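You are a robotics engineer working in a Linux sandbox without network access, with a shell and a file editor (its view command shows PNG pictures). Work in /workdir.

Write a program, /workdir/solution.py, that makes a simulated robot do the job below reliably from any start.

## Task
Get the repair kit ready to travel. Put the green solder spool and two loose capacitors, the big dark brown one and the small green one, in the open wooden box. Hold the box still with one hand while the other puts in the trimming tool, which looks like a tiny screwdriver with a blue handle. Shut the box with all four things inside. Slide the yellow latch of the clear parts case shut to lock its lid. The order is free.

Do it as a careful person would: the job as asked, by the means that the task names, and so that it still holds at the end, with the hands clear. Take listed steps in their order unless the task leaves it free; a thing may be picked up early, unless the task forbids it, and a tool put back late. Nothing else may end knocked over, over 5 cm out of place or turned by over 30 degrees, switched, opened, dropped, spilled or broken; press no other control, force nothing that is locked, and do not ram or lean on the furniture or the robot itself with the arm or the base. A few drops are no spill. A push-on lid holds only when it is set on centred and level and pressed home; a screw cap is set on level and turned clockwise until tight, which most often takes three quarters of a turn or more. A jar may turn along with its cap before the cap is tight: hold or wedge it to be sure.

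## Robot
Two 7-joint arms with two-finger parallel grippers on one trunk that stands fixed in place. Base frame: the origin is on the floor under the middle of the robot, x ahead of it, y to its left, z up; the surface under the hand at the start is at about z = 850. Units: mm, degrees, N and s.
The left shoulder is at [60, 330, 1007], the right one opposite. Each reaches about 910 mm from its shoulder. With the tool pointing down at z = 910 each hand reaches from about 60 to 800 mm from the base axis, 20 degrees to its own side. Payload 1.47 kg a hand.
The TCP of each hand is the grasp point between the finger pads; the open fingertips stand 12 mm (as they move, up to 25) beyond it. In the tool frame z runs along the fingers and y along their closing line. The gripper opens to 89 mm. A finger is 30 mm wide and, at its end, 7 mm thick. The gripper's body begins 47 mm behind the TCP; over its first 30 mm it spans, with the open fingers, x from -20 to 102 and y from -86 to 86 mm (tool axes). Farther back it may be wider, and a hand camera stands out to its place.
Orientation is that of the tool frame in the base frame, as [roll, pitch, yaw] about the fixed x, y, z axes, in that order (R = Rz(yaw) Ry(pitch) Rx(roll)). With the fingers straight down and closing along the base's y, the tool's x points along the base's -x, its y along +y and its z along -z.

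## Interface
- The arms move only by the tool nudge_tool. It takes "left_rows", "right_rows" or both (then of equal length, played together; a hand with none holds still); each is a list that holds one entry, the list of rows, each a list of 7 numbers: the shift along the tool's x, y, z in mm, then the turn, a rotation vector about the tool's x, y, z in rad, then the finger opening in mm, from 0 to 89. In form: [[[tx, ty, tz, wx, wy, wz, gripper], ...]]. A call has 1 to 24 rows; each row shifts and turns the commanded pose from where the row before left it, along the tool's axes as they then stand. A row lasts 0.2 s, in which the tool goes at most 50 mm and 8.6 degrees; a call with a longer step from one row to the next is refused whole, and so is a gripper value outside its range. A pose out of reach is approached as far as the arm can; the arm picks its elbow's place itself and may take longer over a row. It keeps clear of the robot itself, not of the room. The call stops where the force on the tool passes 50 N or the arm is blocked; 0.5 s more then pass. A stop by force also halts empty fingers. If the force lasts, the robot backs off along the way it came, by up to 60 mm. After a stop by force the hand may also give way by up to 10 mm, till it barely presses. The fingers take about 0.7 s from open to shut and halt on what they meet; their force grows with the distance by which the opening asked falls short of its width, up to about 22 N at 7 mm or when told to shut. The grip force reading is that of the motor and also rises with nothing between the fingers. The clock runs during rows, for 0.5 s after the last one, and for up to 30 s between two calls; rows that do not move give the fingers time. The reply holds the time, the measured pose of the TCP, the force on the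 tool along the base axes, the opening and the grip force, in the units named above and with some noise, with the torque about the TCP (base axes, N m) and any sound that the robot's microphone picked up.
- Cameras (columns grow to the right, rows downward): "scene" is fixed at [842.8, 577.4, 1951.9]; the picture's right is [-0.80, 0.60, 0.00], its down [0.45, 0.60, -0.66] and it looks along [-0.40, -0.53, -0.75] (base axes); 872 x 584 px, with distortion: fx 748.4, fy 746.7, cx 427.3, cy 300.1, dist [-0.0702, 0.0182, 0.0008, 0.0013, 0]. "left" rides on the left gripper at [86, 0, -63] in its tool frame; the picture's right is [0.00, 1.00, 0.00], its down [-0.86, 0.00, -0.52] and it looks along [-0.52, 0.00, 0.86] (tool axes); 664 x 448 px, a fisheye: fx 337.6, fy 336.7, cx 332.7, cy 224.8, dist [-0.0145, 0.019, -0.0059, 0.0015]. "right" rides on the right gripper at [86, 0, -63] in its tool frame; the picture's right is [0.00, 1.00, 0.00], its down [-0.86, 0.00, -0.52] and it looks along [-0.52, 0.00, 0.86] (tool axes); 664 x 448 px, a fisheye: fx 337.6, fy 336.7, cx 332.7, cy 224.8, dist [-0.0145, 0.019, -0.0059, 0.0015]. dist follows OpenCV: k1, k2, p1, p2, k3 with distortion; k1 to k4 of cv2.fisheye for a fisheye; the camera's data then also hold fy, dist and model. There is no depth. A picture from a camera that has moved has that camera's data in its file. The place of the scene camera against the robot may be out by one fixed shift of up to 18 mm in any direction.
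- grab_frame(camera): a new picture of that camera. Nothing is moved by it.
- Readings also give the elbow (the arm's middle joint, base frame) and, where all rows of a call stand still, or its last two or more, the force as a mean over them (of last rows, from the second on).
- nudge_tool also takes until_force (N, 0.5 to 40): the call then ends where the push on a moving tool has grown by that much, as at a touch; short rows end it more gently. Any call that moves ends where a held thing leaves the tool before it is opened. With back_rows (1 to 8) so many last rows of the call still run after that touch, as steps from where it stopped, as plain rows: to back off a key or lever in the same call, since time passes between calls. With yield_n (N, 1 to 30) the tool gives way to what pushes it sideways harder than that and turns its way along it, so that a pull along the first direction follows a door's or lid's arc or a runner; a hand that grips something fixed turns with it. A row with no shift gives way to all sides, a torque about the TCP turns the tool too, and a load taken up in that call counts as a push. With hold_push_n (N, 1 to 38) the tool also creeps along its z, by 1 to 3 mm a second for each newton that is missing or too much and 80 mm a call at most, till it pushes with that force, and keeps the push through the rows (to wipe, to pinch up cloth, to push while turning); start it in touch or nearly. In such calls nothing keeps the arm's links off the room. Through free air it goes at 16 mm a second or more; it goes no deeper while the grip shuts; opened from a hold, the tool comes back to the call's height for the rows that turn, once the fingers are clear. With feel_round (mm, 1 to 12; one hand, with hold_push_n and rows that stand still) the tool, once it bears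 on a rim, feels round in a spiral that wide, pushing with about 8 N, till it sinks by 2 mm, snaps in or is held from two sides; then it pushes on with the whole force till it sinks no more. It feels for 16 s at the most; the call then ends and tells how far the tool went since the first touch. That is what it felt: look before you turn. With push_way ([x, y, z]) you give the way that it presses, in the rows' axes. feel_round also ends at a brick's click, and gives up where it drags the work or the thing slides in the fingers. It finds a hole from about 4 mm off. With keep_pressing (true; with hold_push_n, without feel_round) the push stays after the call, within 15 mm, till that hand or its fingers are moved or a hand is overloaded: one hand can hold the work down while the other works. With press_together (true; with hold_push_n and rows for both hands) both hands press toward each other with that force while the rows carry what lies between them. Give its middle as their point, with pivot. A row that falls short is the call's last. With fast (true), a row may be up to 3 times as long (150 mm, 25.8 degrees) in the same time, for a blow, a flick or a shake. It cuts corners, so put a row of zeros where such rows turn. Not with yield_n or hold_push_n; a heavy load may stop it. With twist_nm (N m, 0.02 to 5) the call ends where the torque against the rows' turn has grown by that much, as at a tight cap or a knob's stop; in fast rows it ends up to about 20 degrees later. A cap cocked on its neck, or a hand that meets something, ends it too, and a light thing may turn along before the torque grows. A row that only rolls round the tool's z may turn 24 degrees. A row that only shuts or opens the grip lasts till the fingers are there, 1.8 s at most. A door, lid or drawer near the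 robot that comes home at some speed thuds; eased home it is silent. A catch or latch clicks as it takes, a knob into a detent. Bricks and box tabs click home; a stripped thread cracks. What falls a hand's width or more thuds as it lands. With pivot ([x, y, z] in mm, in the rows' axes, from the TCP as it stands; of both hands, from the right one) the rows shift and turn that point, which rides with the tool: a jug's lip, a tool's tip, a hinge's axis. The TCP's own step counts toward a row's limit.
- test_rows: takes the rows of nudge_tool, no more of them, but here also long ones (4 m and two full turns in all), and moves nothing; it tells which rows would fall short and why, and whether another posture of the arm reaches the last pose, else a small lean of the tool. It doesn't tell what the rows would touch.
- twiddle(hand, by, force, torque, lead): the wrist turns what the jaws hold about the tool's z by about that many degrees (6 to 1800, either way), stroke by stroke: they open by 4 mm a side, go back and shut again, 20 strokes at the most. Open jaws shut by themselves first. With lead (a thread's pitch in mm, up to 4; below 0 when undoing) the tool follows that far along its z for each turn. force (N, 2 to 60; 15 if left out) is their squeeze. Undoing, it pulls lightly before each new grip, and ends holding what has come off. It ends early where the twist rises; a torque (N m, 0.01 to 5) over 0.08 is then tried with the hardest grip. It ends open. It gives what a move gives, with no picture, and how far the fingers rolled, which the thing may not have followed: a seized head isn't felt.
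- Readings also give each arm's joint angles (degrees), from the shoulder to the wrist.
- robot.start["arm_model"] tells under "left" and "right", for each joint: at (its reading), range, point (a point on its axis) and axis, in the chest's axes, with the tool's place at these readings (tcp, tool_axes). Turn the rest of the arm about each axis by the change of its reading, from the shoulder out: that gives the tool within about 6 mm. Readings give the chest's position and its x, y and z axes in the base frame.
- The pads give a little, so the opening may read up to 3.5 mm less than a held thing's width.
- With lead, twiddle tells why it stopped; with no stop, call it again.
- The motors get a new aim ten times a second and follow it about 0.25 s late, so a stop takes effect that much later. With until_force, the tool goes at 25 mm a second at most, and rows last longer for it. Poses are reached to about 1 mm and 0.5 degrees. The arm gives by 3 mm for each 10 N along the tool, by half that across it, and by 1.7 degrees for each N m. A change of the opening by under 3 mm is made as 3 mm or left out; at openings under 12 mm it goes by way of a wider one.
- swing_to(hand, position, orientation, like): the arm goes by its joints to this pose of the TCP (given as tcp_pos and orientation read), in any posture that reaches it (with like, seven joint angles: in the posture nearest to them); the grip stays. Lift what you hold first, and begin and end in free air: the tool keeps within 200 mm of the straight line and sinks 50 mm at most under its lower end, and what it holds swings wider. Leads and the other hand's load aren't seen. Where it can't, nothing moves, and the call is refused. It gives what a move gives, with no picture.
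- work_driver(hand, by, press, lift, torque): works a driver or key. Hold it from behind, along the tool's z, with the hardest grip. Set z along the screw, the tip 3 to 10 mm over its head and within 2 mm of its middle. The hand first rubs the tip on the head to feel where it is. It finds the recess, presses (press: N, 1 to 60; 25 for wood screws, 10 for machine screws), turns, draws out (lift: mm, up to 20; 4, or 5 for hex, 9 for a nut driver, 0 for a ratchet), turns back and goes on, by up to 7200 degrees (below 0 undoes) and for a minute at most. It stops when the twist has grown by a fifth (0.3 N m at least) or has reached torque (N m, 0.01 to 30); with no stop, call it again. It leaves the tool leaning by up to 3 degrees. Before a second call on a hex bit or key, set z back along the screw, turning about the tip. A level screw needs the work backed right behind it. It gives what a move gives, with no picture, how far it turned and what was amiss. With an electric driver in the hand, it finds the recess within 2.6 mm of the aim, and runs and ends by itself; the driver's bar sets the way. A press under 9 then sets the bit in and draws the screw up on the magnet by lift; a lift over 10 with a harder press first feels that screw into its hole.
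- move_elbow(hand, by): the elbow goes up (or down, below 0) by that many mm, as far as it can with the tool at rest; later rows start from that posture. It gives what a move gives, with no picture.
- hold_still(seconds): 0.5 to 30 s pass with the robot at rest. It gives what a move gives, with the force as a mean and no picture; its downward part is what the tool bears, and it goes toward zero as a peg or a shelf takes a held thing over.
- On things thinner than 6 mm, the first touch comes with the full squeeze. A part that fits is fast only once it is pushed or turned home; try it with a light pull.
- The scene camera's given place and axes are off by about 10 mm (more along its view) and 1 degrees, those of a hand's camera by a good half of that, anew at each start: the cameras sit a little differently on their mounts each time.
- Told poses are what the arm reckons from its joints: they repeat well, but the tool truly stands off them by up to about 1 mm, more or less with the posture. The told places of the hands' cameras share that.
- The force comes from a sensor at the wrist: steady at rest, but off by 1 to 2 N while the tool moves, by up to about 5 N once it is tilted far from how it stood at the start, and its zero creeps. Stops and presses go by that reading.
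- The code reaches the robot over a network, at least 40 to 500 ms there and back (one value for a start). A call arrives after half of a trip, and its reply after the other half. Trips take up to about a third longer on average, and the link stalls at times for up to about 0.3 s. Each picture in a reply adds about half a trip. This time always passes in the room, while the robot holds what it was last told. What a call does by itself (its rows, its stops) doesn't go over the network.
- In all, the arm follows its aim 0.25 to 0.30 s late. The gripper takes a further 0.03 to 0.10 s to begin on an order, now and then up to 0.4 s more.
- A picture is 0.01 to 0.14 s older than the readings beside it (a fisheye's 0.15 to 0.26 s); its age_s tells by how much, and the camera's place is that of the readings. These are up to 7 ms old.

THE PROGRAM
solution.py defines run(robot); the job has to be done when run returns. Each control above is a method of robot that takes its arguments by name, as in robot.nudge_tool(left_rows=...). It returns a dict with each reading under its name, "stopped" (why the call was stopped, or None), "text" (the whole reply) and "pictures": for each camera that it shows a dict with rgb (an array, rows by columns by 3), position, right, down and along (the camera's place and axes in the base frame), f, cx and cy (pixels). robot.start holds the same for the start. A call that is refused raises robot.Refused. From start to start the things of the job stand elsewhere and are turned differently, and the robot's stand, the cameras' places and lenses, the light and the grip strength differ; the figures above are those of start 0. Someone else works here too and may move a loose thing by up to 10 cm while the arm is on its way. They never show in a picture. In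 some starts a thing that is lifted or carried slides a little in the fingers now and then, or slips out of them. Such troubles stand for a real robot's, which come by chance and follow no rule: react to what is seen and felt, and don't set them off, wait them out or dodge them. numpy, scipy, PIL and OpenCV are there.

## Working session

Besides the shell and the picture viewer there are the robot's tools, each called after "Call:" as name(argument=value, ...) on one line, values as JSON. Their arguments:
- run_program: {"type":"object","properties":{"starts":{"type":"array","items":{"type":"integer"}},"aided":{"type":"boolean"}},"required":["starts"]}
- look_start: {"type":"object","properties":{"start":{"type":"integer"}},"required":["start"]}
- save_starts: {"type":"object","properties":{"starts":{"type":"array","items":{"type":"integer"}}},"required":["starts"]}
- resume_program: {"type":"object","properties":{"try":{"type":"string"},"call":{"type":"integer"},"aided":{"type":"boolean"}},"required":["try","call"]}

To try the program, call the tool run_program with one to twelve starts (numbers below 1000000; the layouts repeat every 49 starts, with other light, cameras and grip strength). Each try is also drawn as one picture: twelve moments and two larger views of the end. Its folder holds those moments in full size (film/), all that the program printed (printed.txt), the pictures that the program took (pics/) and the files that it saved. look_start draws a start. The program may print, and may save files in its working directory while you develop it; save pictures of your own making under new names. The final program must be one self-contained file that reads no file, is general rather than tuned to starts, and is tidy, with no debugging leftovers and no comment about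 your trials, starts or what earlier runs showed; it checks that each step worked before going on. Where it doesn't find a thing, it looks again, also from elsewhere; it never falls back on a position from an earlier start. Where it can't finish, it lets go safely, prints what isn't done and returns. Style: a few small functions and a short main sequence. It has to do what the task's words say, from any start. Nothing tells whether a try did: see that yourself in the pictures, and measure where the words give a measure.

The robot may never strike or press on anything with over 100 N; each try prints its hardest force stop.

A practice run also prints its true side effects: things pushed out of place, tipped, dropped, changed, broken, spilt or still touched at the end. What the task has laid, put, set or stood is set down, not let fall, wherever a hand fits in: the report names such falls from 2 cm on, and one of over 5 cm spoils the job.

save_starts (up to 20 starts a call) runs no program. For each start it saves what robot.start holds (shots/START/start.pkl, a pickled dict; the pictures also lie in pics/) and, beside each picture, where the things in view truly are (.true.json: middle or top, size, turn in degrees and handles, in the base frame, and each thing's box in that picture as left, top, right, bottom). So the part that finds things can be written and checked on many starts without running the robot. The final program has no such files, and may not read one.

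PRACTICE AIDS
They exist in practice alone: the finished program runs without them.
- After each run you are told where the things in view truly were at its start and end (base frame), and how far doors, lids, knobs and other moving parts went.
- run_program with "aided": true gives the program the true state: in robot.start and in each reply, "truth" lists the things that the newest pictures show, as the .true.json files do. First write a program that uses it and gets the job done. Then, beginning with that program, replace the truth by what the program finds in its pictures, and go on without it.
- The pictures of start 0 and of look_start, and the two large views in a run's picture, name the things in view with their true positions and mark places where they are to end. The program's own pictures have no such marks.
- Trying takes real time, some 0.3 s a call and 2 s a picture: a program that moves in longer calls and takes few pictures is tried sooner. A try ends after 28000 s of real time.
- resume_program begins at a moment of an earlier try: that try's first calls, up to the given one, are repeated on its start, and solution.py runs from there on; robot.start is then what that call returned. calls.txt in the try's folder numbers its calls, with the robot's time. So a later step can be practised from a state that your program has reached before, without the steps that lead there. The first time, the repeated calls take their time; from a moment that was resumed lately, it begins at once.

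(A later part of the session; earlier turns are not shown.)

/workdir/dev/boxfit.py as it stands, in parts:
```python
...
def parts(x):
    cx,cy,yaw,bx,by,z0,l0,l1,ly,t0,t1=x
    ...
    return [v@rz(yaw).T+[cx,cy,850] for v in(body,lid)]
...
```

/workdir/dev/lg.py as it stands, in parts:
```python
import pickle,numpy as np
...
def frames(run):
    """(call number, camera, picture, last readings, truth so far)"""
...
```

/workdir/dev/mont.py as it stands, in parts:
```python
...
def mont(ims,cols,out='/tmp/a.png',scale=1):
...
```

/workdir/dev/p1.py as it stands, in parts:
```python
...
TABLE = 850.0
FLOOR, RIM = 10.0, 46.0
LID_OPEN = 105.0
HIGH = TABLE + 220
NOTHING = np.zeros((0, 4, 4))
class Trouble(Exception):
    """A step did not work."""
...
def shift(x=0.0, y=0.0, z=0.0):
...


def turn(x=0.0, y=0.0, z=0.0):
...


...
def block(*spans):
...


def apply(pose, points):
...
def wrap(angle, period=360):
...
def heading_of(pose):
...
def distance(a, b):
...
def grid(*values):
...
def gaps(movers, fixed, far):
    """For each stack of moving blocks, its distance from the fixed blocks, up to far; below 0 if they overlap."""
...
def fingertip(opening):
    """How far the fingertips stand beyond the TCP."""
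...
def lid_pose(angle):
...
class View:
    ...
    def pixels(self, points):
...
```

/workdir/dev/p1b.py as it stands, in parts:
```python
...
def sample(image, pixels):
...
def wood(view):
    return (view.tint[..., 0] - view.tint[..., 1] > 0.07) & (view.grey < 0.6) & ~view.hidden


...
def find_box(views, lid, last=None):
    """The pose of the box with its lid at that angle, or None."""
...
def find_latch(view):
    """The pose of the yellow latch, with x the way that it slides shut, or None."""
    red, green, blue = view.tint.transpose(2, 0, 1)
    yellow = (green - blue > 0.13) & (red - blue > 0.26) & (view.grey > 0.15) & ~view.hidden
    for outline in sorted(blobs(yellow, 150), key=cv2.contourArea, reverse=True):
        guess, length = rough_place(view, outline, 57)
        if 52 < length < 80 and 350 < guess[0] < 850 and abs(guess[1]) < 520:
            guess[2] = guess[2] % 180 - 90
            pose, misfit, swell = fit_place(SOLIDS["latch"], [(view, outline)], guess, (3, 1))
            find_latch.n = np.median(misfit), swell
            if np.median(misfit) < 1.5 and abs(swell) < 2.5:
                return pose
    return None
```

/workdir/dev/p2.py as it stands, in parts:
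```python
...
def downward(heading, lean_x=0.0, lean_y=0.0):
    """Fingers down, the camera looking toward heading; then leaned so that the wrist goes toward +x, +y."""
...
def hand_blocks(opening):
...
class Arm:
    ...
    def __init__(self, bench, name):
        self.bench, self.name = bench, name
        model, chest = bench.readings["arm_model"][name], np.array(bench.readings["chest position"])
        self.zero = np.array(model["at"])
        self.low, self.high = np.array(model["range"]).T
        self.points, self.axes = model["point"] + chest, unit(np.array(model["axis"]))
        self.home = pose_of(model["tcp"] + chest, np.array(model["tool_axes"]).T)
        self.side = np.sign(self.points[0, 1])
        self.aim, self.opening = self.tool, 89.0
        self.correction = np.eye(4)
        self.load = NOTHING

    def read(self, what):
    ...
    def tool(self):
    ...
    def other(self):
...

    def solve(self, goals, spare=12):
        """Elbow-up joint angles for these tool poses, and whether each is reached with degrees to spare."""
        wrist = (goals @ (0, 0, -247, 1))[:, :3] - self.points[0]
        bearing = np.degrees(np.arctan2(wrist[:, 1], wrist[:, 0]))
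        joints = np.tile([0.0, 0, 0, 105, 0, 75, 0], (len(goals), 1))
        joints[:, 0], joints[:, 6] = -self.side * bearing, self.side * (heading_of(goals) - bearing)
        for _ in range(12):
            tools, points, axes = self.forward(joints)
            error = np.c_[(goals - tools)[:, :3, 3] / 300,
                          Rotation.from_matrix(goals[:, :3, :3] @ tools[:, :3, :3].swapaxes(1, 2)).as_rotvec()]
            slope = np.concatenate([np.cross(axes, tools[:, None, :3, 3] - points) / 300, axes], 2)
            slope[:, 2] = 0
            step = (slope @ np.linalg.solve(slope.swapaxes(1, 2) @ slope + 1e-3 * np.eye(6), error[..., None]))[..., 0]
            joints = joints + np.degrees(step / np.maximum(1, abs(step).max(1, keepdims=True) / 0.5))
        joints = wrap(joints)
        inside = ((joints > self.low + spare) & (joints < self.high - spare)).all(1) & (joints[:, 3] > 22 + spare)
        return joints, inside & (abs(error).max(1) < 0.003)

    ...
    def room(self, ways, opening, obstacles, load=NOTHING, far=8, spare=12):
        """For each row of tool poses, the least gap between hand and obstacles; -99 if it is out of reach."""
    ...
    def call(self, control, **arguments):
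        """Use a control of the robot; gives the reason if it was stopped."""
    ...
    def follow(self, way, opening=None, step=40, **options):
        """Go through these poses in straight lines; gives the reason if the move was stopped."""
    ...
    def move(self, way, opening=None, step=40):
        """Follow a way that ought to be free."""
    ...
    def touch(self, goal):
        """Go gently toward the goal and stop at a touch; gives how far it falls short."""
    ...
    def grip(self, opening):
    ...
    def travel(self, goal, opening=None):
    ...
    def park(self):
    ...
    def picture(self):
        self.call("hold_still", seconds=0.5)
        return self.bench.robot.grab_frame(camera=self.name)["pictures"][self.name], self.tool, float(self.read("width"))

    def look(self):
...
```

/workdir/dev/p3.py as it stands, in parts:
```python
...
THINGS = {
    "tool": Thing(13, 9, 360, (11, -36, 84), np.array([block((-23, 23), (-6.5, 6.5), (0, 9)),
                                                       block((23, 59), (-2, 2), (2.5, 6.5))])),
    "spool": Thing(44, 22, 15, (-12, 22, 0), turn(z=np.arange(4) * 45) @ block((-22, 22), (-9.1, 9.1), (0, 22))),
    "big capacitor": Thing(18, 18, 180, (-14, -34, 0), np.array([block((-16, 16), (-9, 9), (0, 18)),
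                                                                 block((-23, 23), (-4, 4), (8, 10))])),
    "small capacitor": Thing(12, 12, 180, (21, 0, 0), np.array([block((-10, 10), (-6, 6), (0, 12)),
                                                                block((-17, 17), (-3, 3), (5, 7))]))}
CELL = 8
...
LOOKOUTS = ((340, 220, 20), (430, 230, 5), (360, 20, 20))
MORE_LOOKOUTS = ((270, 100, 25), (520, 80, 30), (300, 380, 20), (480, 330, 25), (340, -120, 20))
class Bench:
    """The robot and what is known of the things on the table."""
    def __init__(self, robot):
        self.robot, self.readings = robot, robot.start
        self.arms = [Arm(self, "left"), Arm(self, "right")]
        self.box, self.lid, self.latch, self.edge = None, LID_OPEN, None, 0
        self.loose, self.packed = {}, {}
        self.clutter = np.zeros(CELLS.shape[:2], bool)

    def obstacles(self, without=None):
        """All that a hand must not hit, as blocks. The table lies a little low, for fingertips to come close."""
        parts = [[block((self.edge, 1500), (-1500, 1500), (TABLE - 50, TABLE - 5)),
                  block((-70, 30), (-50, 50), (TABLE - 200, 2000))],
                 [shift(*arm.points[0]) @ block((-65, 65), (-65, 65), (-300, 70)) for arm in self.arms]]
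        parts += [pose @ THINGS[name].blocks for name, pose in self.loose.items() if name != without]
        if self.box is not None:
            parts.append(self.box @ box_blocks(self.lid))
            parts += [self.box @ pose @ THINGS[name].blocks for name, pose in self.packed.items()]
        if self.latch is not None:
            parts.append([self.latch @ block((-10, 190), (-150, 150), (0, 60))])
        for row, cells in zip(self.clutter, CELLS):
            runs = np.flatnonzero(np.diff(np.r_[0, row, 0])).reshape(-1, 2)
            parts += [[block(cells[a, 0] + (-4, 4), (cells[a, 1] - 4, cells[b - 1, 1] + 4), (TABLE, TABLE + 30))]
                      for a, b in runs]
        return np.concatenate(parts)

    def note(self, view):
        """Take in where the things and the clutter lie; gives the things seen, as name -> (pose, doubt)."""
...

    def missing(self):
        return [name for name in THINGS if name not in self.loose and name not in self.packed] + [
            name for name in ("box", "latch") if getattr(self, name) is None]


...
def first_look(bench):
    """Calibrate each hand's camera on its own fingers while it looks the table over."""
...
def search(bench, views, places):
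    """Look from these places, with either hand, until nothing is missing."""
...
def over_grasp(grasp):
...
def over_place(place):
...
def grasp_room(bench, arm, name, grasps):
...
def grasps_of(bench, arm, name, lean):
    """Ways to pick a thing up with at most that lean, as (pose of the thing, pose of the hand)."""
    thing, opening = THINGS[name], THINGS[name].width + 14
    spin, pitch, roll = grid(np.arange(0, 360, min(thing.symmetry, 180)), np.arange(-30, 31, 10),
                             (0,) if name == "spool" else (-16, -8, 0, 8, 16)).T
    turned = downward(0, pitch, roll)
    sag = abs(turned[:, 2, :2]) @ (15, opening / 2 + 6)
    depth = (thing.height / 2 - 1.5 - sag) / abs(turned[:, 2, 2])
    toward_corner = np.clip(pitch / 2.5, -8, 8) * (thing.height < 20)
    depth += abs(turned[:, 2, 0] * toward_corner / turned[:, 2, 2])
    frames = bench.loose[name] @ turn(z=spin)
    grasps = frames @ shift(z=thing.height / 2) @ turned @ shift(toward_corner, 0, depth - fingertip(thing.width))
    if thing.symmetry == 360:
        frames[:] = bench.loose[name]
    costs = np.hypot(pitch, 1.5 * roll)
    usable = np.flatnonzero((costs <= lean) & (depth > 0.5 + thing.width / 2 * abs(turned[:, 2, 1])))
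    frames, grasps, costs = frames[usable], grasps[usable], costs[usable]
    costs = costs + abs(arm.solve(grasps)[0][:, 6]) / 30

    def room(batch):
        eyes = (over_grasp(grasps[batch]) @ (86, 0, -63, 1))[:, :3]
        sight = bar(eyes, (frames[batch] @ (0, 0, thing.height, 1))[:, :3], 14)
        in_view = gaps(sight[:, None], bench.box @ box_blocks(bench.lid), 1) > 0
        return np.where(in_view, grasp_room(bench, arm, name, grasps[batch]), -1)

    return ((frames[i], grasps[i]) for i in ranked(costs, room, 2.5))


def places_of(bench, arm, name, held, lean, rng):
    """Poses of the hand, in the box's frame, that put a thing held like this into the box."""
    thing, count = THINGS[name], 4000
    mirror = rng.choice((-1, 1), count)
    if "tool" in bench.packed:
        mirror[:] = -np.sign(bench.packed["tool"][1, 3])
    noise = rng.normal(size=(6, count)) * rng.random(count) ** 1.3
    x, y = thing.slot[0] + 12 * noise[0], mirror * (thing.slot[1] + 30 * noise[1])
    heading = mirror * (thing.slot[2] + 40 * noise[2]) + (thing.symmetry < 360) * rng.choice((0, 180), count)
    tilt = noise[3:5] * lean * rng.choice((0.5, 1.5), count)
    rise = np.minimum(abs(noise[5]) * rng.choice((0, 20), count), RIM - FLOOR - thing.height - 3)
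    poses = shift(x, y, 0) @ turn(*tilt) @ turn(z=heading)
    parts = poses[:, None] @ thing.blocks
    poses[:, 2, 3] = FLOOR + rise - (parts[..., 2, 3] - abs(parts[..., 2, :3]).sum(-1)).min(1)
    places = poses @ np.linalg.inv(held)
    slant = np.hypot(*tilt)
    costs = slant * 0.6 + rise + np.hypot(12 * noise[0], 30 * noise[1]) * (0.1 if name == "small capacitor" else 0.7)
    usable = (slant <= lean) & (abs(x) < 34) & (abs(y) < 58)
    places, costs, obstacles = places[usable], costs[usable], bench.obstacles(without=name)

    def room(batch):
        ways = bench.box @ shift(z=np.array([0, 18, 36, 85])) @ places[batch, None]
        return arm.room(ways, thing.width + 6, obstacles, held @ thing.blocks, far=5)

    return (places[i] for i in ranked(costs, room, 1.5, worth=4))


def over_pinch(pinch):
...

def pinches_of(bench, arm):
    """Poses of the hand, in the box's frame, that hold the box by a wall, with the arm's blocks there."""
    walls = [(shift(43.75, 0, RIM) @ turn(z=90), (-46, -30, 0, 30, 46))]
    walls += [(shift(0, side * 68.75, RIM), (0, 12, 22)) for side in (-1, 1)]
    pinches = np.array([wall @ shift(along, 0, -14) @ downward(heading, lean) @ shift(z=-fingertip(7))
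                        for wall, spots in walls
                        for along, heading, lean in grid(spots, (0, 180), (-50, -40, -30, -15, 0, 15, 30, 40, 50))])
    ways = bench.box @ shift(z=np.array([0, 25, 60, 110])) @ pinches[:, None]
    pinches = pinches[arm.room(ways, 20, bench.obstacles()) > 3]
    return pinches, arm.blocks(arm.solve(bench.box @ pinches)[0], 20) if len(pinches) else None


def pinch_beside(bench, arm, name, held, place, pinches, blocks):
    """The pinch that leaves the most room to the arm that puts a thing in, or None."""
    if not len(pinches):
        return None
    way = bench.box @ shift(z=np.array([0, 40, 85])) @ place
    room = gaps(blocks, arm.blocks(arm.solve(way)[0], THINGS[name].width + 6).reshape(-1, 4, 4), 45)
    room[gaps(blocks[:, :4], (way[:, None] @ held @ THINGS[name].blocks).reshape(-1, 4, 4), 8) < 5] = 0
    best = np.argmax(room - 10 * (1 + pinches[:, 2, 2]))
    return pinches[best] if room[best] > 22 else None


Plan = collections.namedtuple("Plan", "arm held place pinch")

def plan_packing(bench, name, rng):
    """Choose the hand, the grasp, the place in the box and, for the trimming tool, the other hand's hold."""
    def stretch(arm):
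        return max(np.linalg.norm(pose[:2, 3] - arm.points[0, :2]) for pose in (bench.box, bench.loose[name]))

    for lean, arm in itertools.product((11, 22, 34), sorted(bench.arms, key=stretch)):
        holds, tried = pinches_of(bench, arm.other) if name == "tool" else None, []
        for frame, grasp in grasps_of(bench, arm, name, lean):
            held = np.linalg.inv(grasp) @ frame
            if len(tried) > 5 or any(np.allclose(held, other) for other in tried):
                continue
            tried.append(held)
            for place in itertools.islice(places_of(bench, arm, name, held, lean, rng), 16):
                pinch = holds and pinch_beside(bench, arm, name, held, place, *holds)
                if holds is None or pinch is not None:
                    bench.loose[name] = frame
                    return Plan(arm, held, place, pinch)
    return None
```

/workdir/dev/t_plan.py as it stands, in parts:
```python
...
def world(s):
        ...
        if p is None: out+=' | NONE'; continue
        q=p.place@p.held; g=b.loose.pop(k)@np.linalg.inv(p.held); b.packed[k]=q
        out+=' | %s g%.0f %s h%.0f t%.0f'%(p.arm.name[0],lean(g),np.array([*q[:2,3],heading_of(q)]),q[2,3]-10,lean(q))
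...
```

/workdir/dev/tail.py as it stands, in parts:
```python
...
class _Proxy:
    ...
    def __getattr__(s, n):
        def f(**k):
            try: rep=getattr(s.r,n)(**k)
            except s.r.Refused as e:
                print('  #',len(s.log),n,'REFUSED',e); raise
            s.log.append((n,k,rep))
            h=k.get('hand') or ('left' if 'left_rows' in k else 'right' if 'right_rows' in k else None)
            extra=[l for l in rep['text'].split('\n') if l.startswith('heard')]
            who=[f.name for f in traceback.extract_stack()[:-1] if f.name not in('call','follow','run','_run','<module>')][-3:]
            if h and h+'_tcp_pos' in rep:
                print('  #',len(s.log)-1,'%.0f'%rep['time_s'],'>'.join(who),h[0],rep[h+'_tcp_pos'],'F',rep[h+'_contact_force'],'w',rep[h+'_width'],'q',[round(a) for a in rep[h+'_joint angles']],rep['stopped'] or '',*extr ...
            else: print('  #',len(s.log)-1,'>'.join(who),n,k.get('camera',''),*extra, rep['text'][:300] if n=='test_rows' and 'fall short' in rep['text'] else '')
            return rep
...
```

```bash
cd /workdir/dev; cat > t_pin.py <<'EOF'
from t_plan import *
for s in [8,12,14,15,16,17,19,21,24,27,29]:
    b=world(s); rng=np.random.default_rng(0); print('==',s,b.box[:2,3],heading_of(b.box).round())
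    for arm in b.arms:
        pinches,blocks=pinches_of(b,arm.other); tried=[]; res=[]
        for frame,grasp in grasps_of(b,arm,'tool',22):
            held=np.linalg.inv(grasp)@frame
            if abs(held[2,1])>.01: continue
            place=next(places_of(b,arm,'tool',held,22,rng),None)
            if place is None: res.append('np'); continue
            best=(-99,-99)
            for m in (1,-1):
                place=shift(11,-36*m,FLOOR)@turn(z=84*m)@np.linalg.inv(held)
                way=b.box@shift(z=np.array([0,40,85]))@place; q,ok=arm.solve(way)
                if not ok.all() or not len(pinches): continue
                B=arm.blocks(q,19)
                r1=gaps(blocks[:,:14],B[:,:14].reshape(-1,4,4),45); r2=gaps(blocks,B.reshape(-1,4,4),45)
                best=max(best,(round(r2.max()),round(r1.max())))
            res.append('%+.0f/%+.0f:%d,%d'%(held[0,0],np.degrees(np.arcsin(held[2,0])),*best))
        print('  ',arm.name[0],len(pinches),*res)
EOF
python3 t_pin.py
```

```text
== 8 [340. 178.] 67.0
   l 64 +1/+20:-99,-99 -1/+20:-14,35
   r 36 -1/+0:2,2 +1/-0:-22,-22 -1/+10:10,10 +1/-10:-23,-23 -1/-10:-10,-10 +1/+10:-13,-13 -1/+20:25,25 +1/-20:-34,-15 -1/-20:-34,-14 +1/+20:-7,-7
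== 12 [271. 175.] 171.0
   l 43 -1/+0:11,11 +1/-0:-22,-22 -1/-10:-3,-3 +1/-10:-23,-23 -1/-20:-22,-14 +1/-20:-34,-34
   r 37 +1/-0:-47,-39 -1/+0:-47,-33 +1/-10:-74,-31 +1/+10:-42,-41 -1/+10:-20,-20 -1/-10:-73,-3 +1/-20:-83,-15 +1/+20:-46,-39 -1/+20:-7,-5 -1/-20:-62,-14
== 14 [327. 221.] -72.0
   l 63 +1/-0:-22,-22 +1/-10:-23,-23 +1/+10:-13,-13 +1/-20:-15,-15 +1/+20:-7,-7
   r 71 -1/+0:-11,11 +1/-0:-27,-22 -1/+10:7,30 -1/-10:-31,-3 +1/-10:-31,-23 +1/+10:-18,-13 -1/+20:2,35 -1/-20:-41,-14 +1/-20:-15,-15 +1/+20:-10,-7
== 15 [348. 196.] 136.0
   l 47 +1/+20:-10,-10
   r 65 +1/-0:-27,-27 -1/+0:-15,11 +1/-10:-31,-31 +1/+10:-18,-18 -1/+10:-10,30 -1/-10:-38,-3 +1/-20:-15,-15 +1/+20:-10,-10 -1/+20:-99,-99 -1/-20:-38,-14
== 16 [298.  89.] 153.0
   l 46 +1/-0:-22,-22 -1/+0:2,2 +1/+10:-13,-13 +1/-10:-23,-23 -1/+10:10,10 -1/-10:-11,-10 +1/+20:-7,-7 -1/+20:25,25
   r 67 -1/+0:2,11 +1/-0:-27,-27 -1/+10:10,30 +1/+10:-18,-18 -1/-10:-10,-3 +1/-10:-39,-31 -1/+20:25,35 +1/+20:-10,-10 +1/-20:-36,-15 -1/-20:-34,-14
== 17 [379. 375.] -120.0
   l 5 -1/+0:2,2 +1/-0:-22,-22 -1/-10:-10,-10 +1/-10:-28,-23 -1/-20:-34,-34 +1/-20:-36,-34
   r 46 +1/-0:-99,-99 -1/+0:-99,-99 +1/-10:-99,-99 -1/+10:-99,-99 np -1/-10:-99,-99 +1/-20:-99,-99 -1/+20:-99,-99 +1/+20:-99,-99 -1/-20:-99,-99
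== 19 [494. 138.] -113.0
   l 66 +1/-0:-31,-31 -1/+0:2,11 +1/-10:-33,-31 +1/+10:-21,-21 -1/+10:10,30 -1/-10:-10,-3 +1/-20:-25,-15 +1/+20:-7,-7 -1/+20:25,35 -1/-20:-34,-14
   r 47 -1/+0:2,2 +1/-0:-27,-22 -1/+10:10,10 -1/-10:-7,-7 +1/-10:-39,-33 +1/+10:-19,-13 -1/+20:-57,35 +1/-20:-25,-25 -1/-20:-22,-22 +1/+20:-57,-7
== 21 [358. 332.] -88.0
   l 31 -1/+0:2,11 +1/-0:-22,-22 -1/+10:10,30 -1/-10:-10,-3 +1/-10:-23,-23 +1/+10:-99,-99 -1/+20:25,35 +1/-20:-25,-15 -1/-20:-34,-14 +1/+20:-99,-99
   r 36 +1/-0:-99,-99 +1/-10:-99,-99 +1/+10:-99,-99 -1/+10:-99,-99 +1/-20:-57,-15
== 24 [432. 249.] 110.0
   l 23 -1/+0:-15,11 +1/-0:-27,-27 -1/+10:5,30 -1/-10:-38,-3 +1/-10:-39,-31 +1/+10:-21,-18 -1/-20:-41,-41 +1/-20:-25,-15
   r 62 +1/-0:-22,-22 -1/+0:1,11 +1/-10:-99,-99 -1/-10:-99,-99 +1/-20:-33,-15 -1/-20:-34,-34
== 27 [264.  73.] 116.0
   l 69
   r 56
== 29 [422. 202.] -86.0
   l 55 +1/-0:-22,-22 -1/+0:2,11 +1/-10:-23,-23 -1/+10:10,30 +1/+10:-13,-13 -1/-10:-10,-3 +1/-20:-15,-15 -1/+20:25,35 +1/+20:-7,-7 -1/-20:-32,-14
   r 73 +1/-0:-27,-22 +1/-10:-31,-23 +1/+10:-42,-13 +1/-20:-15,-15
```

```bash
cd /workdir/dev; cat > t_x.py <<'EOF'
from t_plan import *
b=world(27); arm=b.arms[1]
print(np.linalg.inv(b.box)@b.loose['tool'])
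for h in(0,180):
  for p in(-30,-20,0,20,30):
    g=b.loose['tool']@turn(z=h)@shift(z=4.5)@downward(0,p)@shift(z=-22)
    O=b.obstacles('tool'); G=np.array([gaps(g[None,None]@hand_blocks(27)[None],O[i:i+1],30)[0] for i in range(len(O))])
    print(h,p,*arm.solve(g[None]),np.flatnonzero(G<3),G[G<3])
EOF
python3 t_x.py; python3 -c "
import lg
from mont import mont
F=lg.frames('010_start27'); mont([f[2]['rgb'][...,::-1] for f in F if f[0] in(0,20)],3,scale=.7)"
```

```text
[[ -1.   0.   0. -85.]
 [ -0.  -1.   0. 106.]
 [  0.   0.   1.   0.]
 [  0.   0.   0.   1.]]
0 -30 [[ 77.  -3.   0. 137. -21.  70. -31.]] [ True] [ 0 14 15 17] [ -0.  -5.  -6. -20.]
0 -20 [[ 73. -11.   0. 144. -16.  62. -37.]] [ True] [ 0 17] [  2. -23.]
0 0 [[ 62. -23.   0. 155.   0.  48. -58.]] [ True] [17] [-20.]
0 20 [[ 52. -29.   0. 163.  28.  42. -89.]] [ True] [0] [2.]
0 30 [[  45.  -29.    0.  164.   43.   44. -106.]] [ True] [0] [-0.]
180 -30 [[ 45. -28.   0. 164.  43.  44.  74.]] [ True] [0] [-0.]
180 -20 [[ 52. -29.   0. 163.  28.  42.  91.]] [ True] [0] [2.]
180 0 [[ 62. -23.   0. 155.   0.  48. 122.]] [ True] [17] [-20.]
180 20 [[ 73. -11.   0. 144. -17.  62. 143.]] [ True] [ 0 17] [  2. -23.]
180 30 [[ 77.  -3.   0. 137. -21.  70. 149.]] [ True] [ 0 14 15 17] [ -0.  -5.  -6. -20.]
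```

View /tmp/a.png

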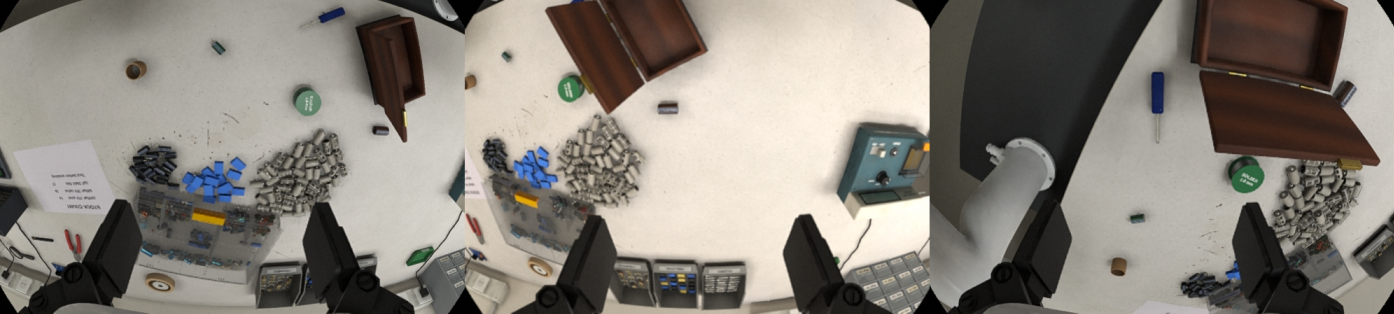

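```bash
cd /workdir/dev; python3 - <<'EOF'
s=open('p3.py').read()
a=s.index('def pinches_of'); b=s.index('def pinch_beside')
s=s[:a]+'''def pinches_of(bench, arm):
    """Poses of the hand, in the box's frame, that hold the box by a wall, with the arm's blocks there."""
    walls = [(shift(43.75, 0, RIM) @ turn(z=side * 90), (30, 42, 52)) for side in (-1, 1)]
    walls += [(shift(0, side * 68.75, RIM), (5, 16, 27)) for side in (-1, 1)]
    pinches = np.array([wall @ shift(along, 0, -16) @ downward(heading, lean)
                        @ shift(np.sign(lean) * (15 if heading == 0 else -15), 0, -fingertip(7))
                        for wall, spots in walls
                        for along, heading, lean in grid(spots, (0, 180), (0, 15, 28, 40, 50, 60, 70))])
    ways = bench.box @ shift(z=np.array([0, 25, 60, 110])) @ pinches[:, None]
    pinches = pinches[arm.room(ways, 20, bench.obstacles()) > 2.5]
    return pinches, arm.blocks(arm.solve(bench.box @ pinches)[0], 20) if len(pinches) else None


'''+s[b:]
open('p3.py','w').write(s)
s=open('p2.py').read()
s=s.replace('''        inside = ((joints > self.low + spare) & (joints < self.high - spare)).all(1) & (joints[:, 3] > 22 + spare)
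''','''        margin = spare * np.array([1, 1, 1, 1, 1, 1, 0.4])
        inside = ((joints > self.low + margin) & (joints < self.high - margin)).all(1) & (joints[:, 3] > 22 + spare)
''')
open('p2.py','w').write(s)
EOF
cat > t_pin.py <<'EOF'
from t_plan import *
b=world(0); b.loose={}; b.clutter[:]=0; b.edge=150
for x,y in[(225,80),(260,190),(400,0),(380,375),(490,140),(430,250)]:
  out=''
  for yaw in range(0,360,30):
    b.box=shift(x,y,TABLE)@turn(z=yaw); res=[]
    for arm in b.arms:
        pinches,blocks=pinches_of(b,arm.other); best=-99
        for m,p,dy in grid((1,-1),(0,10,20),(0,-8,8)):
            place=shift(11,-36*m,FLOOR)@turn(z=84*m+dy)@shift(-8,0,4.5)@downward(0,-p)@shift(z=-22)
            way=b.box@shift(z=np.array([0,40,85]))@place; q,ok=arm.solve(way)
            if not ok.all() or not len(pinches) or np.ptp(q[:,6])>180: continue
            best=max(best,gaps(blocks,arm.blocks(q,19).reshape(-1,4,4),60).max())
        res.append(best)
    out+=' %3d/%-3d'%tuple(res)
  print(x,y,out,flush=True)
EOF
python3 t_pin.py
```

```text
225 80   44/48  -29/48   40/47   55/55   39/55   55/52   40/36   40/37   42/39   55/45   48/55   48/55 
260 190   40/55  -32/48  -32/48  -31/48   41/55   55/52  -21/-39  22/-30  44/42   48/14   55/52   48/55 
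400 0   55/55   54/55   55/55   42/55   55/54   55/55   55/55   55/55   54/55   55/42   55/55   55/54 
380 375   55/55   42/55  -99/-99 -99/-99  -9/43   46/55   55/55   55/52   48/-99  48/-99  48/-36  42/41 
490 140   55/55   55/55   37/55   41/47   53/54   55/55   55/55   55/55   55/37   48/40   55/45   55/54 
430 250   55/55   55/55  -99/-21   8/36   42/47   42/55   55/55   55/55   55/17   48/-44  55/33   55/55 
```

```bash
cd /workdir/dev; python3 - <<'EOF'
s=open('p2.py').read()
s=s.replace('''        margin = spare * np.array([1, 1, 1, 1, 1, 1, 0.4])
        inside = ((joints > self.low + margin) & (joints < self.high - margin)).all(1) & (joints[:, 3] > 22 + spare)
''','''        inside = ((joints > self.low + spare) & (joints < self.high - spare)).all(1) & (joints[:, 3] > 28 + 2 * spare)
''').replace("spare=12","spare=6")
open('p2.py','w').write(s)
s=open('p3.py').read()
s=s.replace('block((-23, 23), (-4, 4), (8, 10))','block((-23, 23), (-4, 4), (12, 13))').replace('block((-17, 17), (-3, 3), (5, 7))','block((-16, 16), (-3, 3), (6, 7))')
s=s.replace("(11, -36, 84)","(11, -36, 0, 84)").replace("(-12, 22, 0)","(-12, 22, 0, 0)").replace("(-14, -34, 0)","(-14, -35, 0, 0)").replace("(21, 0, 0)","(21, -38, 11, 0)")
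s=s.replace("heading = mirror * (thing.slot[2]","heading = mirror * (thing.slot[3]")
s=s.replace("rise = np.minimum(abs(noise[5]) * rng.choice((0, 20), count), RIM - FLOOR - thing.height - 3)","rise = np.clip(thing.slot[2] + noise[5] * 15, 0, min(16, RIM - FLOOR - thing.height - 3))")
s=s.replace('''np.hypot(12 * noise[0], 30 * noise[1]) * (0.1 if name == "small capacitor" else 0.7)''','''0.7 * np.hypot(12 * noise[0], 30 * noise[1])''')
s=s.replace('''    grasps = frames @ shift(z=thing.height / 2) @ turned''','''    along = -8 * (name == "tool")
    grasps = frames @ shift(along * np.cos(np.radians(spin)), 0, thing.height / 2) @ turned''')
s=s.replace("(depth > 0.5 + thing.width / 2 * abs(turned[:, 2, 1]))","(depth > thing.width / 2 * abs(turned[:, 2, 1]))")
s=s.replace("np.clip(pitch / 2.5, -8, 8)","np.clip(pitch / 2, -11, 11)")
s=s.replace("room[best] > 22","room[best] > 30")
s=s.replace("len(tried) > 5","len(tried) > 9")
open('p3.py','w').write(s)
EOF
sed -i 's/b.packed\[k\]=q/b.packed[k]=shift(*q[:2,3],FLOOR)@turn(z=heading_of(q))/' t_plan.py; (python3 t_plan.py 0 2 4 8 12 13 14 15 > /tmp/o1 &  python3 t_plan.py 16 17 19 21 24 27 28 29 > /tmp/o2; wait); cat /tmp/o1 /tmp/o2
```

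```text
0 | r g10 [ 11. 36. -84.] h0 t1 pin[ 44. -46.] l40 | r g0 [ -12. -22. -179.] h1 t3 | r g0 [-17. 36. 176.] h2 t7 | l g0 [ 21. 38. -179.] h11 t0 2s
2 | l g10 [ 11. -36. 85.] h0 t0 pin[44. 50.] l28 | l g0 [-13. 13. 170.] h2 t4 | l g22 [ -4. -31. -176.] h11 t17 | r g10 [ 19. -12. -177.] h19 t17 10s
4 | r g10 [ 11. -36. 83.] h0 t0 pin[18. 69.] l60 | r g0 [-12. 23. 178.] h2 t4 | l g0 [-15. -33. 170.] h2 t7 | r g20 [ 21. -38. 180.] h11 t0 3s
8 | r g10 [ 11. -36. 83.] h0 t0 pin[18. 69.] l60 | l g20 [ -12. 22. -180.] h0 t1 | l g0 [-15. -33. 170.] h2 t7 | r g0 [ 21. -38. -180.] h11 t0 2s
12 | r g0 [ 11. 36. -85.] h0 t1 pin[ 44. -46.] l40 | l g0 [ -12. -22. -179.] h1 t2 | r g0 [ -14. 34. -178.] h1 t4 | l g0 [ 21. 38. -179.] h11 t0 2s
13 | r g0 [ 11. 36. -85.] h0 t1 pin[ 44. -46.] l40 | l g0 [ -14. -20. -176.] h1 t4 | l g0 [ -14. 34. -178.] h1 t4 | r g0 [ 21. 38. -179.] h11 t0 3s
14 | r g10 [ 11. 36. -85.] h0 t0 pin[ 44. -43.] l60 | l g0 [ -12. -21. -179.] h2 t6 | l g0 [ -16. 32. -177.] h2 t7 | l g0 [ 21. 37. -176.] h11 t1 9s
15 | r g0 [ 11. 36. -85.] h0 t1 pin[ 44. -46.] l40 | l g10 [ -12. -22. -179.] h0 t0 | l g0 [ -14. 34. -178.] h1 t4 | r g0 [ 21. 38. -179.] h11 t0 2s
16 | r g10 [ 11. -36. 83.] h0 t0 pin[18. 69.] l60 | r g0 [-12. 23. 178.] h2 t4 | r g0 [-15. -33. 170.] h2 t7 | r g0 [ 21. -38. -180.] h11 t0 3s
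17 | NONE | l g0 [-12. -22. 178.] h2 t4 | l g0 [-13. 34. 179.] h1 t3 | l g0 [ 22. 37. -179.] h11 t1 38s
19 | l g10 [ 11. 36. -83.] h0 t1 pin[ 18. -69.] l60 | r g0 [ -11. -23. -176.] h2 t5 | l g0 [ -16. 35. -178.] h2 t6 | r g0 [ 21. 38. -180.] h11 t0 7s
21 | l g10 [ 11. 36. -84.] h0 t1 pin[ 18. -69.] l60 | l g0 [ -11. -23. -180.] h2 t3 | l g0 [ -15. 33. -170.] h2 t7 | l g10 [ 16. 39. -180.] h16 t2 3s
24 | r g10 [ 11. 36. -85.] h0 t0 pin[ 18. -69.] l60 | l g0 [ -12. -24. -179.] h2 t4 | l g0 [ -16. 33. -174.] h1 t5 | l g0 [ 21. 38. -180.] h11 t0 13s
27 | NONE | r g0 [-12. 23. 178.] h2 t4 | l g10 [ -4. -28. 180.] h8 t10 | l g10 [ 19. -12. 176.] h18 t11 12s
28 | r g10 [ 11. 36. -87.] h0 t0 pin[ 44. -46.] l40 | l g0 [ -13. -25. -178.] h3 t8 | l g0 [ -14. 36. -179.] h2 t6 | r g0 [ 21. 38. -180.] h11 t0 6s
29 | l g10 [ 11. -36. 87.] h0 t1 pin[18. 69.] l60 | l g0 [-13. 24. 170.] h3 t7 | l g0 [-16. -35. 180.] h2 t4 | l g0 [ 21. -38. 180.] h11 t0 5s
```

```bash
cd /workdir/dev; cat > t_x.py <<'EOF'
from t_plan import *
for s in (27,17):
  b=world(s); rng=np.random.default_rng(0)
  for arm in b.arms:
    holds=pinches_of(b,arm.other); print(s,arm.name,len(holds[0]))
    for frame,grasp in grasps_of(b,arm,'tool',34):
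        held=np.linalg.inv(grasp)@frame
        P=list(itertools.islice(places_of(b,arm,'tool',held,34,rng),40))
        R=[gaps(holds[1],arm.blocks(arm.solve(b.box@shift(z=np.array([0,40,85]))@p)[0],19).reshape(-1,4,4),45).max() for p in P]
        print('   ',(held[2,:3]*57).round(),held[0,0].round(),len(P),max(R,default=0).__round__(),np.argmax(R) if R else '')
EOF
python3 t_x.py
```

```text
27 left 67
    [-28.   0. -49.] 1.0 40 -19 12
27 right 48
    [-28.   0. -49.] 1.0 40 2 39
    [-28.   0. -49.] -1.0 40 8 38
17 left 22
    [  0.  -0. -57.] -1.0 40 22 23
    [ -0.   0. -57.] 1.0 40 4 21
    [-10.   0. -56.] -1.0 40 6 32
    [-10.   0. -56.] 1.0 40 -2 12
    [-19.  -0. -54.] -1.0 40 3 17
    [-19.   0. -54.] 1.0 40 -9 18
    [-28.  -0. -49.] -1.0 40 -9 33
    [-28.   0. -49.] 1.0 40 3 38
17 right 64
    [ -0.   0. -57.] 1.0 7 -22 6
    [  0.  -0. -57.] -1.0 6 -26 4
    [-10.   0. -56.] 1.0 7 -30 1
    [ 10.   0. -56.] -1.0 6 12 4
    [ 10.  -0. -56.] 1.0 3 -31 1
    [-10.   0. -56.] -1.0 5 -33 0
    [-19.   0. -54.] 1.0 6 -14 3
    [ 19.  -0. -54.] -1.0 6 17 3
    [ 19.  -0. -54.] 1.0 9 -14 8
    [-19.  -0. -54.] -1.0 15 -25 7
    [-28.   0. -49.] 1.0 3 -25 0
    [ 28.  -0. -49.] -1.0 7 29 4
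    [ 28.  -0. -49.] 1.0 5 2 4
    [-28.  -0. -49.] -1.0 21 -2 13
```

```bash
cd /workdir/dev; python3 - <<'EOF'
s=open('p1b.py').read()
s=s.replace('''    return (view.tint[..., 0] - view.tint[..., 1] > 0.07) & (view.grey < 0.6) & ~view.hidden
''','''    red, green, blue = view.tint.transpose(2, 0, 1)
    return (red - green > np.maximum(0.07, 1.5 * (green - blue))) & (view.grey < 0.6) & ~view.hidden
''')
open('p1b.py','w').write(s)
s=open('p2.py').read()
s=s.replace('''        self.call("hold_still", seconds=0.5)
''','''        self.call("hold_still", seconds=0.5)
        self.aim = self.tool
''')
s=s.replace("self.load = NOTHING\n","self.load, self.source = NOTHING, None\n")
open('p2.py','w').write(s)
s=open('p3.py').read()
s=s.replace("usable = (slant <= lean) &","usable = (slant <= lean) & (poses[:, 2, 3] < FLOOR + 16) &")
s=s.replace("held, lean, rng)","held, lean)").replace("noise = rng.normal","noise = rng.normal").replace("    thing, count = THINGS[name], 4000\n","    thing, count, rng = THINGS[name], 4000, bench.rng\n")
s=s.replace("        self.loose, self.packed = {}, {}\n","        self.loose, self.packed = {}, {}\n        self.rng = np.random.default_rng(0)\n")
s=s.replace("def plan_packing(bench, name, rng):","def plan_packing(bench, name, leans=(11, 22, 34)):").replace("itertools.product((11, 22, 34),","itertools.product(leans,")
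s=s.replace('''    def missing(self):''','''    def follow_box(self, view):
        """Correct the box's pose from a close picture."""
        pose = find_box([view], self.lid, self.box)
        if pose is None or distance(pose, self.box) > 10 or abs(wrap(heading_of(pose) - heading_of(self.box))) > 6:
            raise Trouble("the box is not where it was")
        print('  box moved by', (np.linalg.inv(self.box) @ pose)[:2, 3].round(1), round(wrap(heading_of(pose) - heading_of(self.box)), 1), find_box.n) #D
        self.box = pose

    def missing(self):''')
s+='''

def plan_relay(bench, name):
    """A grasp and a free spot on the table from where the thing can then be packed."""
    start, thing = bench.loose[name], THINGS[name]
    spots = bench.rng.uniform((bench.edge + 70, -250, 0), (480, 250, 360), (600, 3))
    spots = shift(spots[:, 0], spots[:, 1], TABLE) @ turn(z=spots[:, 2])
    around = gaps(spots[:, None] @ thing.blocks, bench.obstacles(without=name)[1:], 80)
    costs = np.linalg.norm(spots[:, :2, 3] - (360, 0), axis=1) / 4 - around
    for lean, arm in itertools.product((11, 34), bench.arms[::-1]):
        for frame, grasp in itertools.islice(grasps_of(bench, arm, name, lean), 2):
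            held = np.linalg.inv(grasp) @ frame
            usable = (around > 30) & (grasp_room(bench, arm, name, spots @ np.linalg.inv(held)) > 3)
            for spot in spots[usable][np.argsort(costs[usable])[:4]]:
                bench.loose[name] = spot
                packable = plan_packing(bench, name, (22,))
                bench.loose[name] = frame if packable else start
                if packable:
                    return Plan(arm, held, spot @ np.linalg.inv(held), None)
    raise Trouble(f"no way to get the {name} into the box")
'''
open('p3.py','w').write(s)
EOF
cat > p4.py <<'EOF'


# ---------------------------------------------------------------- steps

def line_up(bench, name, plan):
    """Hover over the thing and look; gives the grasp, or None if the thing calls for a new plan."""
    arm, thing, expected = plan.arm, THINGS[name], bench.loose[name]
    arm.other.park()
    arm.travel(over_grasp(expected @ np.linalg.inv(plan.held)), thing.width + 14)
    seen = bench.note(arm.look())
    if name not in seen:
        raise Trouble(f"the {name} is not where it was")
    pose = seen[name][0]
    twist = 0 if name == "spool" else wrap(heading_of(pose) - heading_of(expected), thing.symmetry)
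    bench.loose[name] = pose = shift(*pose[:3, 3]) @ turn(z=heading_of(expected) + twist)
    grasp = pose @ np.linalg.inv(plan.held)
    print('  seen', name, pose[:2, 3].round(1), round(heading_of(pose)), 'off', round(distance(pose, expected), 1), round(twist), 'doubt', round(seen[name][1], 3)) #D
    steady = distance(pose, expected) < 15 and abs(twist) < 20
    return grasp if steady and grasp_room(bench, arm, name, grasp[None])[0] > 1 else None


def pick_up(bench, name, plan, grasp):
    arm, thing = plan.arm, THINGS[name]
    arm.move(grasp @ shift(z=-38))
    if (short := arm.touch(grasp)) > 3.5:
        raise Trouble(f"a finger met something beside the {name}")
    if arm.bench.readings["stopped"]:
        arm.follow(shift(z=1) @ arm.aim)
    if not -5 < arm.grip(0) - thing.width < 3:
        arm.grip(thing.width + 14)
        raise Trouble(f"the fingers missed the {name}")
    del bench.loose[name]
    arm.load, arm.source = plan.held @ thing.blocks, arm.aim
    arm.move([shift(z=8) @ arm.aim, shift(z=8) @ over_grasp(arm.aim)], step=15)


def let_go(arm, spare):
    arm.follow(shift(z=0.7) @ arm.aim)
    arm.grip(min(89, arm.read("width") + spare))
    arm.load = NOTHING


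def set_on_table(arm, pose):
    """Put what the hand holds down on the table, with the hand in that pose."""
    arm.travel(shift(z=8) @ over_grasp(pose))
    arm.move(shift(z=8) @ pose @ shift(z=-30))
    if arm.touch(shift(z=8) @ pose) < 3:
        arm.touch(shift(z=-3) @ pose)
    let_go(arm, 14)
    arm.move(over_grasp(arm.aim))


def stand_aside(bench, arm):
    """Make way, with the load low over the table, for the other hand to come to the box."""
    y = bench.box[1, 3] + arm.side * 280
    if arm.side * (arm.aim[1, 3] - y) < 0:
        x, heading = grid((340, 400), np.arange(0, 360, 30)).T
        spots = shift(x, y, TABLE + 100) @ downward(heading)
        spots = spots[arm.room(spots[:, None], 20, bench.obstacles(), arm.load, far=20) > 15]
        arm.travel(min(spots, key=lambda spot: abs(arm.solve(spot[None])[0][0, 6] - arm.read("joint angles")[6])))


def hold_box(bench, arm, pinch):
    arm.travel(over_pinch(bench.box @ pinch), 20)
    bench.follow_box(arm.look())
    arm.move(shift(z=30) @ bench.box @ pinch)
    if arm.touch(bench.box @ pinch) > 3 or not 2.5 < arm.grip(0) < 9:
        raise Trouble("the fingers did not get hold of the box's wall")


def release_box(arm):
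    arm.grip(20)
    arm.move(over_pinch(arm.aim), step=15)


def put_in(bench, name, plan):
    arm, thing = plan.arm, THINGS[name]
    arm.travel(over_place(bench.box @ plan.place))
    bench.follow_box(arm.look())
    place = bench.box @ plan.place
    arm.move(shift(z=60) @ place)
    arm.touch(shift(z=FLOOR - 3 - (plan.place @ plan.held)[2, 3]) @ place)
    pose = np.linalg.inv(bench.box) @ arm.tool @ plan.held
    print('  down', name, pose[:3, 3].round(1), round(heading_of(pose))) #D
    if arm.read("width") < thing.width - 5 or pose[2, 3] > min(FLOOR + 17, RIM - thing.height):
        raise Trouble(f"the {name} did not go down into the box")
    let_go(arm, 7)
    bench.packed[name] = shift(*pose[:2, 3], FLOOR) @ turn(z=heading_of(pose))
    arm.move(over_place(place), step=15)


def pack(bench, name):
    """Put one thing into the box; the other hand holds the box still for the trimming tool."""
    for _ in range(6):
        if name in bench.packed:
            return
        if name not in bench.loose or bench.box is None:
            raise Trouble(f"the {name} or the open box is not in sight")
        direct = plan_packing(bench, name)
        plan = direct or plan_relay(bench, name)
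        print('  plan', name, plan.arm.name, bool(direct), (plan.held[2, :3] * 57).round(), (plan.place @ plan.held)[:3, 3].round(), None if plan.pinch is None else plan.pinch[:3, 2:].round(1).T.tolist()) #D
        if (grasp := line_up(bench, name, plan)) is None:
            continue
        pick_up(bench, name, plan, grasp)
        if not direct:
            set_on_table(plan.arm, plan.place)
            bench.loose[name] = plan.place @ plan.held
        elif plan.pinch is None:
            put_in(bench, name, plan)
        else:
            stand_aside(bench, plan.arm)
            hold_box(bench, plan.arm.other, plan.pinch)
            put_in(bench, name, plan)
            release_box(plan.arm.other)
    if name not in bench.packed:
        raise Trouble(f"the {name} does not keep still")


def lid_way(flip, lean):
    """Poses in the box's frame, and openings, for fingers astride the lid's brass tab that ease the lid shut."""
    angles = np.r_[np.arange(LID_OPEN + 5, 20, -5), np.arange(20, 1, -2)]
    openings = np.interp(angles, (0, 45, 100), (50, 36, 28))
    tips = (lid_pose(angles) @ (104, -29.5, 2.5, 1))[:, :3]
    turned = turn(y=np.interp(angles, (0, 35, 100), (30, 26, -8))) @ downward(flip * 90, 0, lean)
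    return shift(*tips.T) @ turned @ shift(0, flip * openings / 2, 15 - fingertip(openings)), openings


def best_way(bench, ways, opening, obstacles):
    """Of these ways of the hand, the first that an arm can follow freely; gives (arm, index)."""
    arms = sorted(bench.arms, key=lambda arm: abs(np.linalg.norm(ways[0, -1, :2, 3] - arm.points[0, :2]) - 420))
    free = np.array([arm.room(ways, opening, obstacles) > 2 for arm in arms]).T
    if not free.any():
        raise Trouble("neither hand can get there")
    index, which = np.argwhere(free)[0]
    arms[which].other.park()
    return arms[which], index


def shut_lid(bench):
    ways, openings = zip(*(lid_way(flip, lean) for lean in (0, 12, -12) for flip in (1, -1)))
    ways = np.array([np.r_[[way[0] @ shift(z=-70)], way, [shift(x=16) @ way[-1]]] for way in ways])
    body = bench.box @ block((-47, 35), (-72, 72), (0, 36))
    arm, index = best_way(bench, bench.box @ ways, 50, np.r_[bench.obstacles(with_box=False), [body]])
    arm.travel(bench.box @ ways[index, 0], openings[index][0])
    bench.follow_box(arm.look())
    way = bench.box @ ways[index]
    arm.move(way[0] @ shift(z=35))
    if arm.touch(way[1]) > 3:
        raise Trouble("a finger met the lid's edge")
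    arm.move(way[2:-1], openings[index][1:], step=6)
    arm.move(way[-1], step=1.2)
    bench.lid = 0.0
    arm.move(way[-1] @ shift(z=-70))


def lid_gap(bench):
    """Touch the top of the lid near its front; gives how far it stands above its shut height."""
    ways = bench.box @ shift(25, 0, RIM + 6.4 + fingertip(20) + np.array([40, 8])) @ downward(np.arange(4) * 90)[:, None]
    arm, index = best_way(bench, ways, 20, bench.obstacles())
    arm.travel(ways[index, 0], 20)
    gap = arm.touch(shift(z=-12) @ ways[index, 1]) - 4
    arm.move(ways[index, 0])
    return gap


def case_shift(before, after, latch):
    """How far the parts case has moved along the latch's way between two pictures from one place."""
    points = apply(latch, grid(np.arange(-14, 90), np.arange(-120, 121), (35,))).reshape(104, -1, 3)
    a, b = (sample(np.where(view.hidden | (view.grey > 1), np.nan, view.grey), view.pixels(points))
            for view in (before, after))
    a[:45, 75:166] = np.nan
    return min(range(-4, 20), key=lambda dx: np.nanmean(abs(a[4:-20] - b[4 + dx:dx - 20])))


def lock_case(bench):
    """Press on the yellow latch, which also holds the light case down, and slide it shut."""
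    if bench.latch is None:
        raise Trouble("the latch is not in sight")
    ways = shift(z=60 + fingertip(20) + np.array([45, 6])) @ downward(np.array([180, 0]))[:, None]
    arm, index = best_way(bench, bench.latch @ ways, 20, bench.obstacles())
    hover, ready = bench.latch @ ways[index, 0], ways[index, 1]
    arm.travel(hover, 20)
    first = arm.look()
    start = latch = find_latch(first)
    slid = 0
    for _ in range(3):
        if latch is None:
            raise Trouble("the latch is not where it was")
        arm.move(shift(z=8) @ latch @ ready)
        if not 1 < arm.touch(shift(z=-11) @ latch @ ready) < 9:
            raise Trouble("the fingers did not land on the latch")
        arm.follow(shift(*latch[:3, 0] * (15 - slid)) @ arm.aim, step=1, hold_push_n=15)
        arm.move([shift(z=15) @ arm.tool, hover], step=15)
        view = arm.look()
        if (latch := find_latch(view)) is not None:
            slid = (np.linalg.inv(start) @ latch)[0, 3] - case_shift(first, view, start)
            print('  latch', (np.linalg.inv(start) @ latch)[:2, 3].round(1), 'slid', round(slid, 1)) #D
            if slid > 10.5:
                return
    raise Trouble("the latch does not slide")


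def close_box(bench):
    if len(bench.packed) < len(THINGS):
        raise Trouble("not all four things are inside")
    if bench.lid:
        shut_lid(bench)
    gap = lid_gap(bench)
    print('  lid gap', round(gap, 1)) #D
    if gap > 2.5:
        raise Trouble("the lid stands ajar")


def free_hands(bench):
    """Put back what a hand still holds, open the fingers and raise both hands."""
    for arm in sorted(bench.arms, key=lambda arm: -len(arm.load)):
        if arm.read("width") < 2:
            arm.load = NOTHING
        if len(arm.load):
            arm.follow(shift(z=40) @ arm.aim, step=15)
            set_on_table(arm, arm.source)
        elif arm.opening == 0:
            arm.grip(20)
        if arm.aim[2, 3] < HIGH:
            arm.follow(arm.aim @ shift(z=-50), step=15)
        arm.park()


def attempt(bench, step, *arguments):
    """Try a step a few times, looking the table over anew after each trouble; gives whether it worked."""
    for again in range(4):
        try:
            if again:
                free_hands(bench)
                look_again(bench)
            step(bench, *arguments)
            return True
        except (Trouble, bench.robot.Refused) as trouble:
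            print(f"{step.__name__}: {trouble}")
    return False


def look_again(bench):
    bench.box, bench.loose = None, {}
    search(bench, [], LOOKOUTS + MORE_LOOKOUTS)


def survey(bench):
    search(bench, first_look(bench), MORE_LOOKOUTS)
    print('  survey', bench.edge, {k: (*p[:2, 3].round().tolist(), round(heading_of(p))) for k, p in {**bench.loose, 'box': bench.box, 'latch': bench.latch}.items() if p is not None}) #D


def run(robot):
    bench = Bench(robot)
    attempt(bench, survey)
    undone = [f"the {name} is not in the box" for name in THINGS if not attempt(bench, pack, name)]
    if undone or not attempt(bench, close_box):
        undone.append("the box is not shut")
    if not attempt(bench, lock_case):
        undone.append("the parts case is not locked")
    attempt(bench, free_hands)
    print("Not done: " + "; ".join(undone) if undone else "The repair kit is ready to travel.")
EOF
python3 - <<'EOF'
s=open('/workdir/dev/p3.py').read()
s=s.replace("def obstacles(self, without=None):","def obstacles(self, without=None, with_box=True):").replace("        if self.box is not None:\n            parts.append","        if with_box and self.box is not None:\n            parts.append")
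open('/workdir/dev/p3.py','w').write(s)
s=open('/workdir/dev/tail.py').read()
s=s.replace("not in('call','follow','run','_run','<module>')][-3:]","not in('call','follow','run','_run','<module>','attempt','move','picture','<listcomp>') and f.name[0]!='_' and f.name!='main'][-2:]")
s=s.replace("            else: print(","            elif n!='hold_still': print(")
open('/workdir/dev/tail.py','w').write(s)
EOF
cat > mk.sh <<'EOF'
cd /workdir/dev; cat p1.py p1b.py p2.py p3.py p4.py > core.py; cat core.py tail.py > ../solution.py; python3 -c "import ast;ast.parse(open('/workdir/solution.py').read())"
EOF
sh mk.sh
cat > t_x.py <<'EOF'
from t_plan import *
exec(open('p4.py').read())
for flip in (1,-1):
    W,O=lid_way(flip,0)
    for i in (0,2,8,15,-1):
        w=O[i]; print(flip,w.round(),[apply(W[i],np.array([0,s*w/2,fingertip(w)])) for s in(1,-1)])
EOF
python3 t_x.py
```

```text
1 28.0 [array([-112.,  -29.,  124.]), array([-84., -29., 128.])]
1 28.0 [array([-94., -29., 129.]), array([-66., -29., 133.])]
1 32.0 [array([-49., -29., 134.]), array([-17., -29., 130.])]
1 39.0 [array([ -6., -29., 111.]), array([ 29., -29.,  94.])]
1 49.0 [array([  6., -29.,  64.]), array([ 48., -30.,  39.])]
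-1 28.0 [array([-84., -30., 128.]), array([-112.,  -30.,  124.])]
-1 28.0 [array([-66., -30., 133.]), array([-94., -30., 129.])]
-1 32.0 [array([-17., -30., 130.]), array([-49., -30., 134.])]
-1 39.0 [array([ 29., -30.,  94.]), array([ -6., -30., 111.])]
-1 49.0 [array([ 48., -30.,  39.]), array([  6., -30.,  64.])]
```

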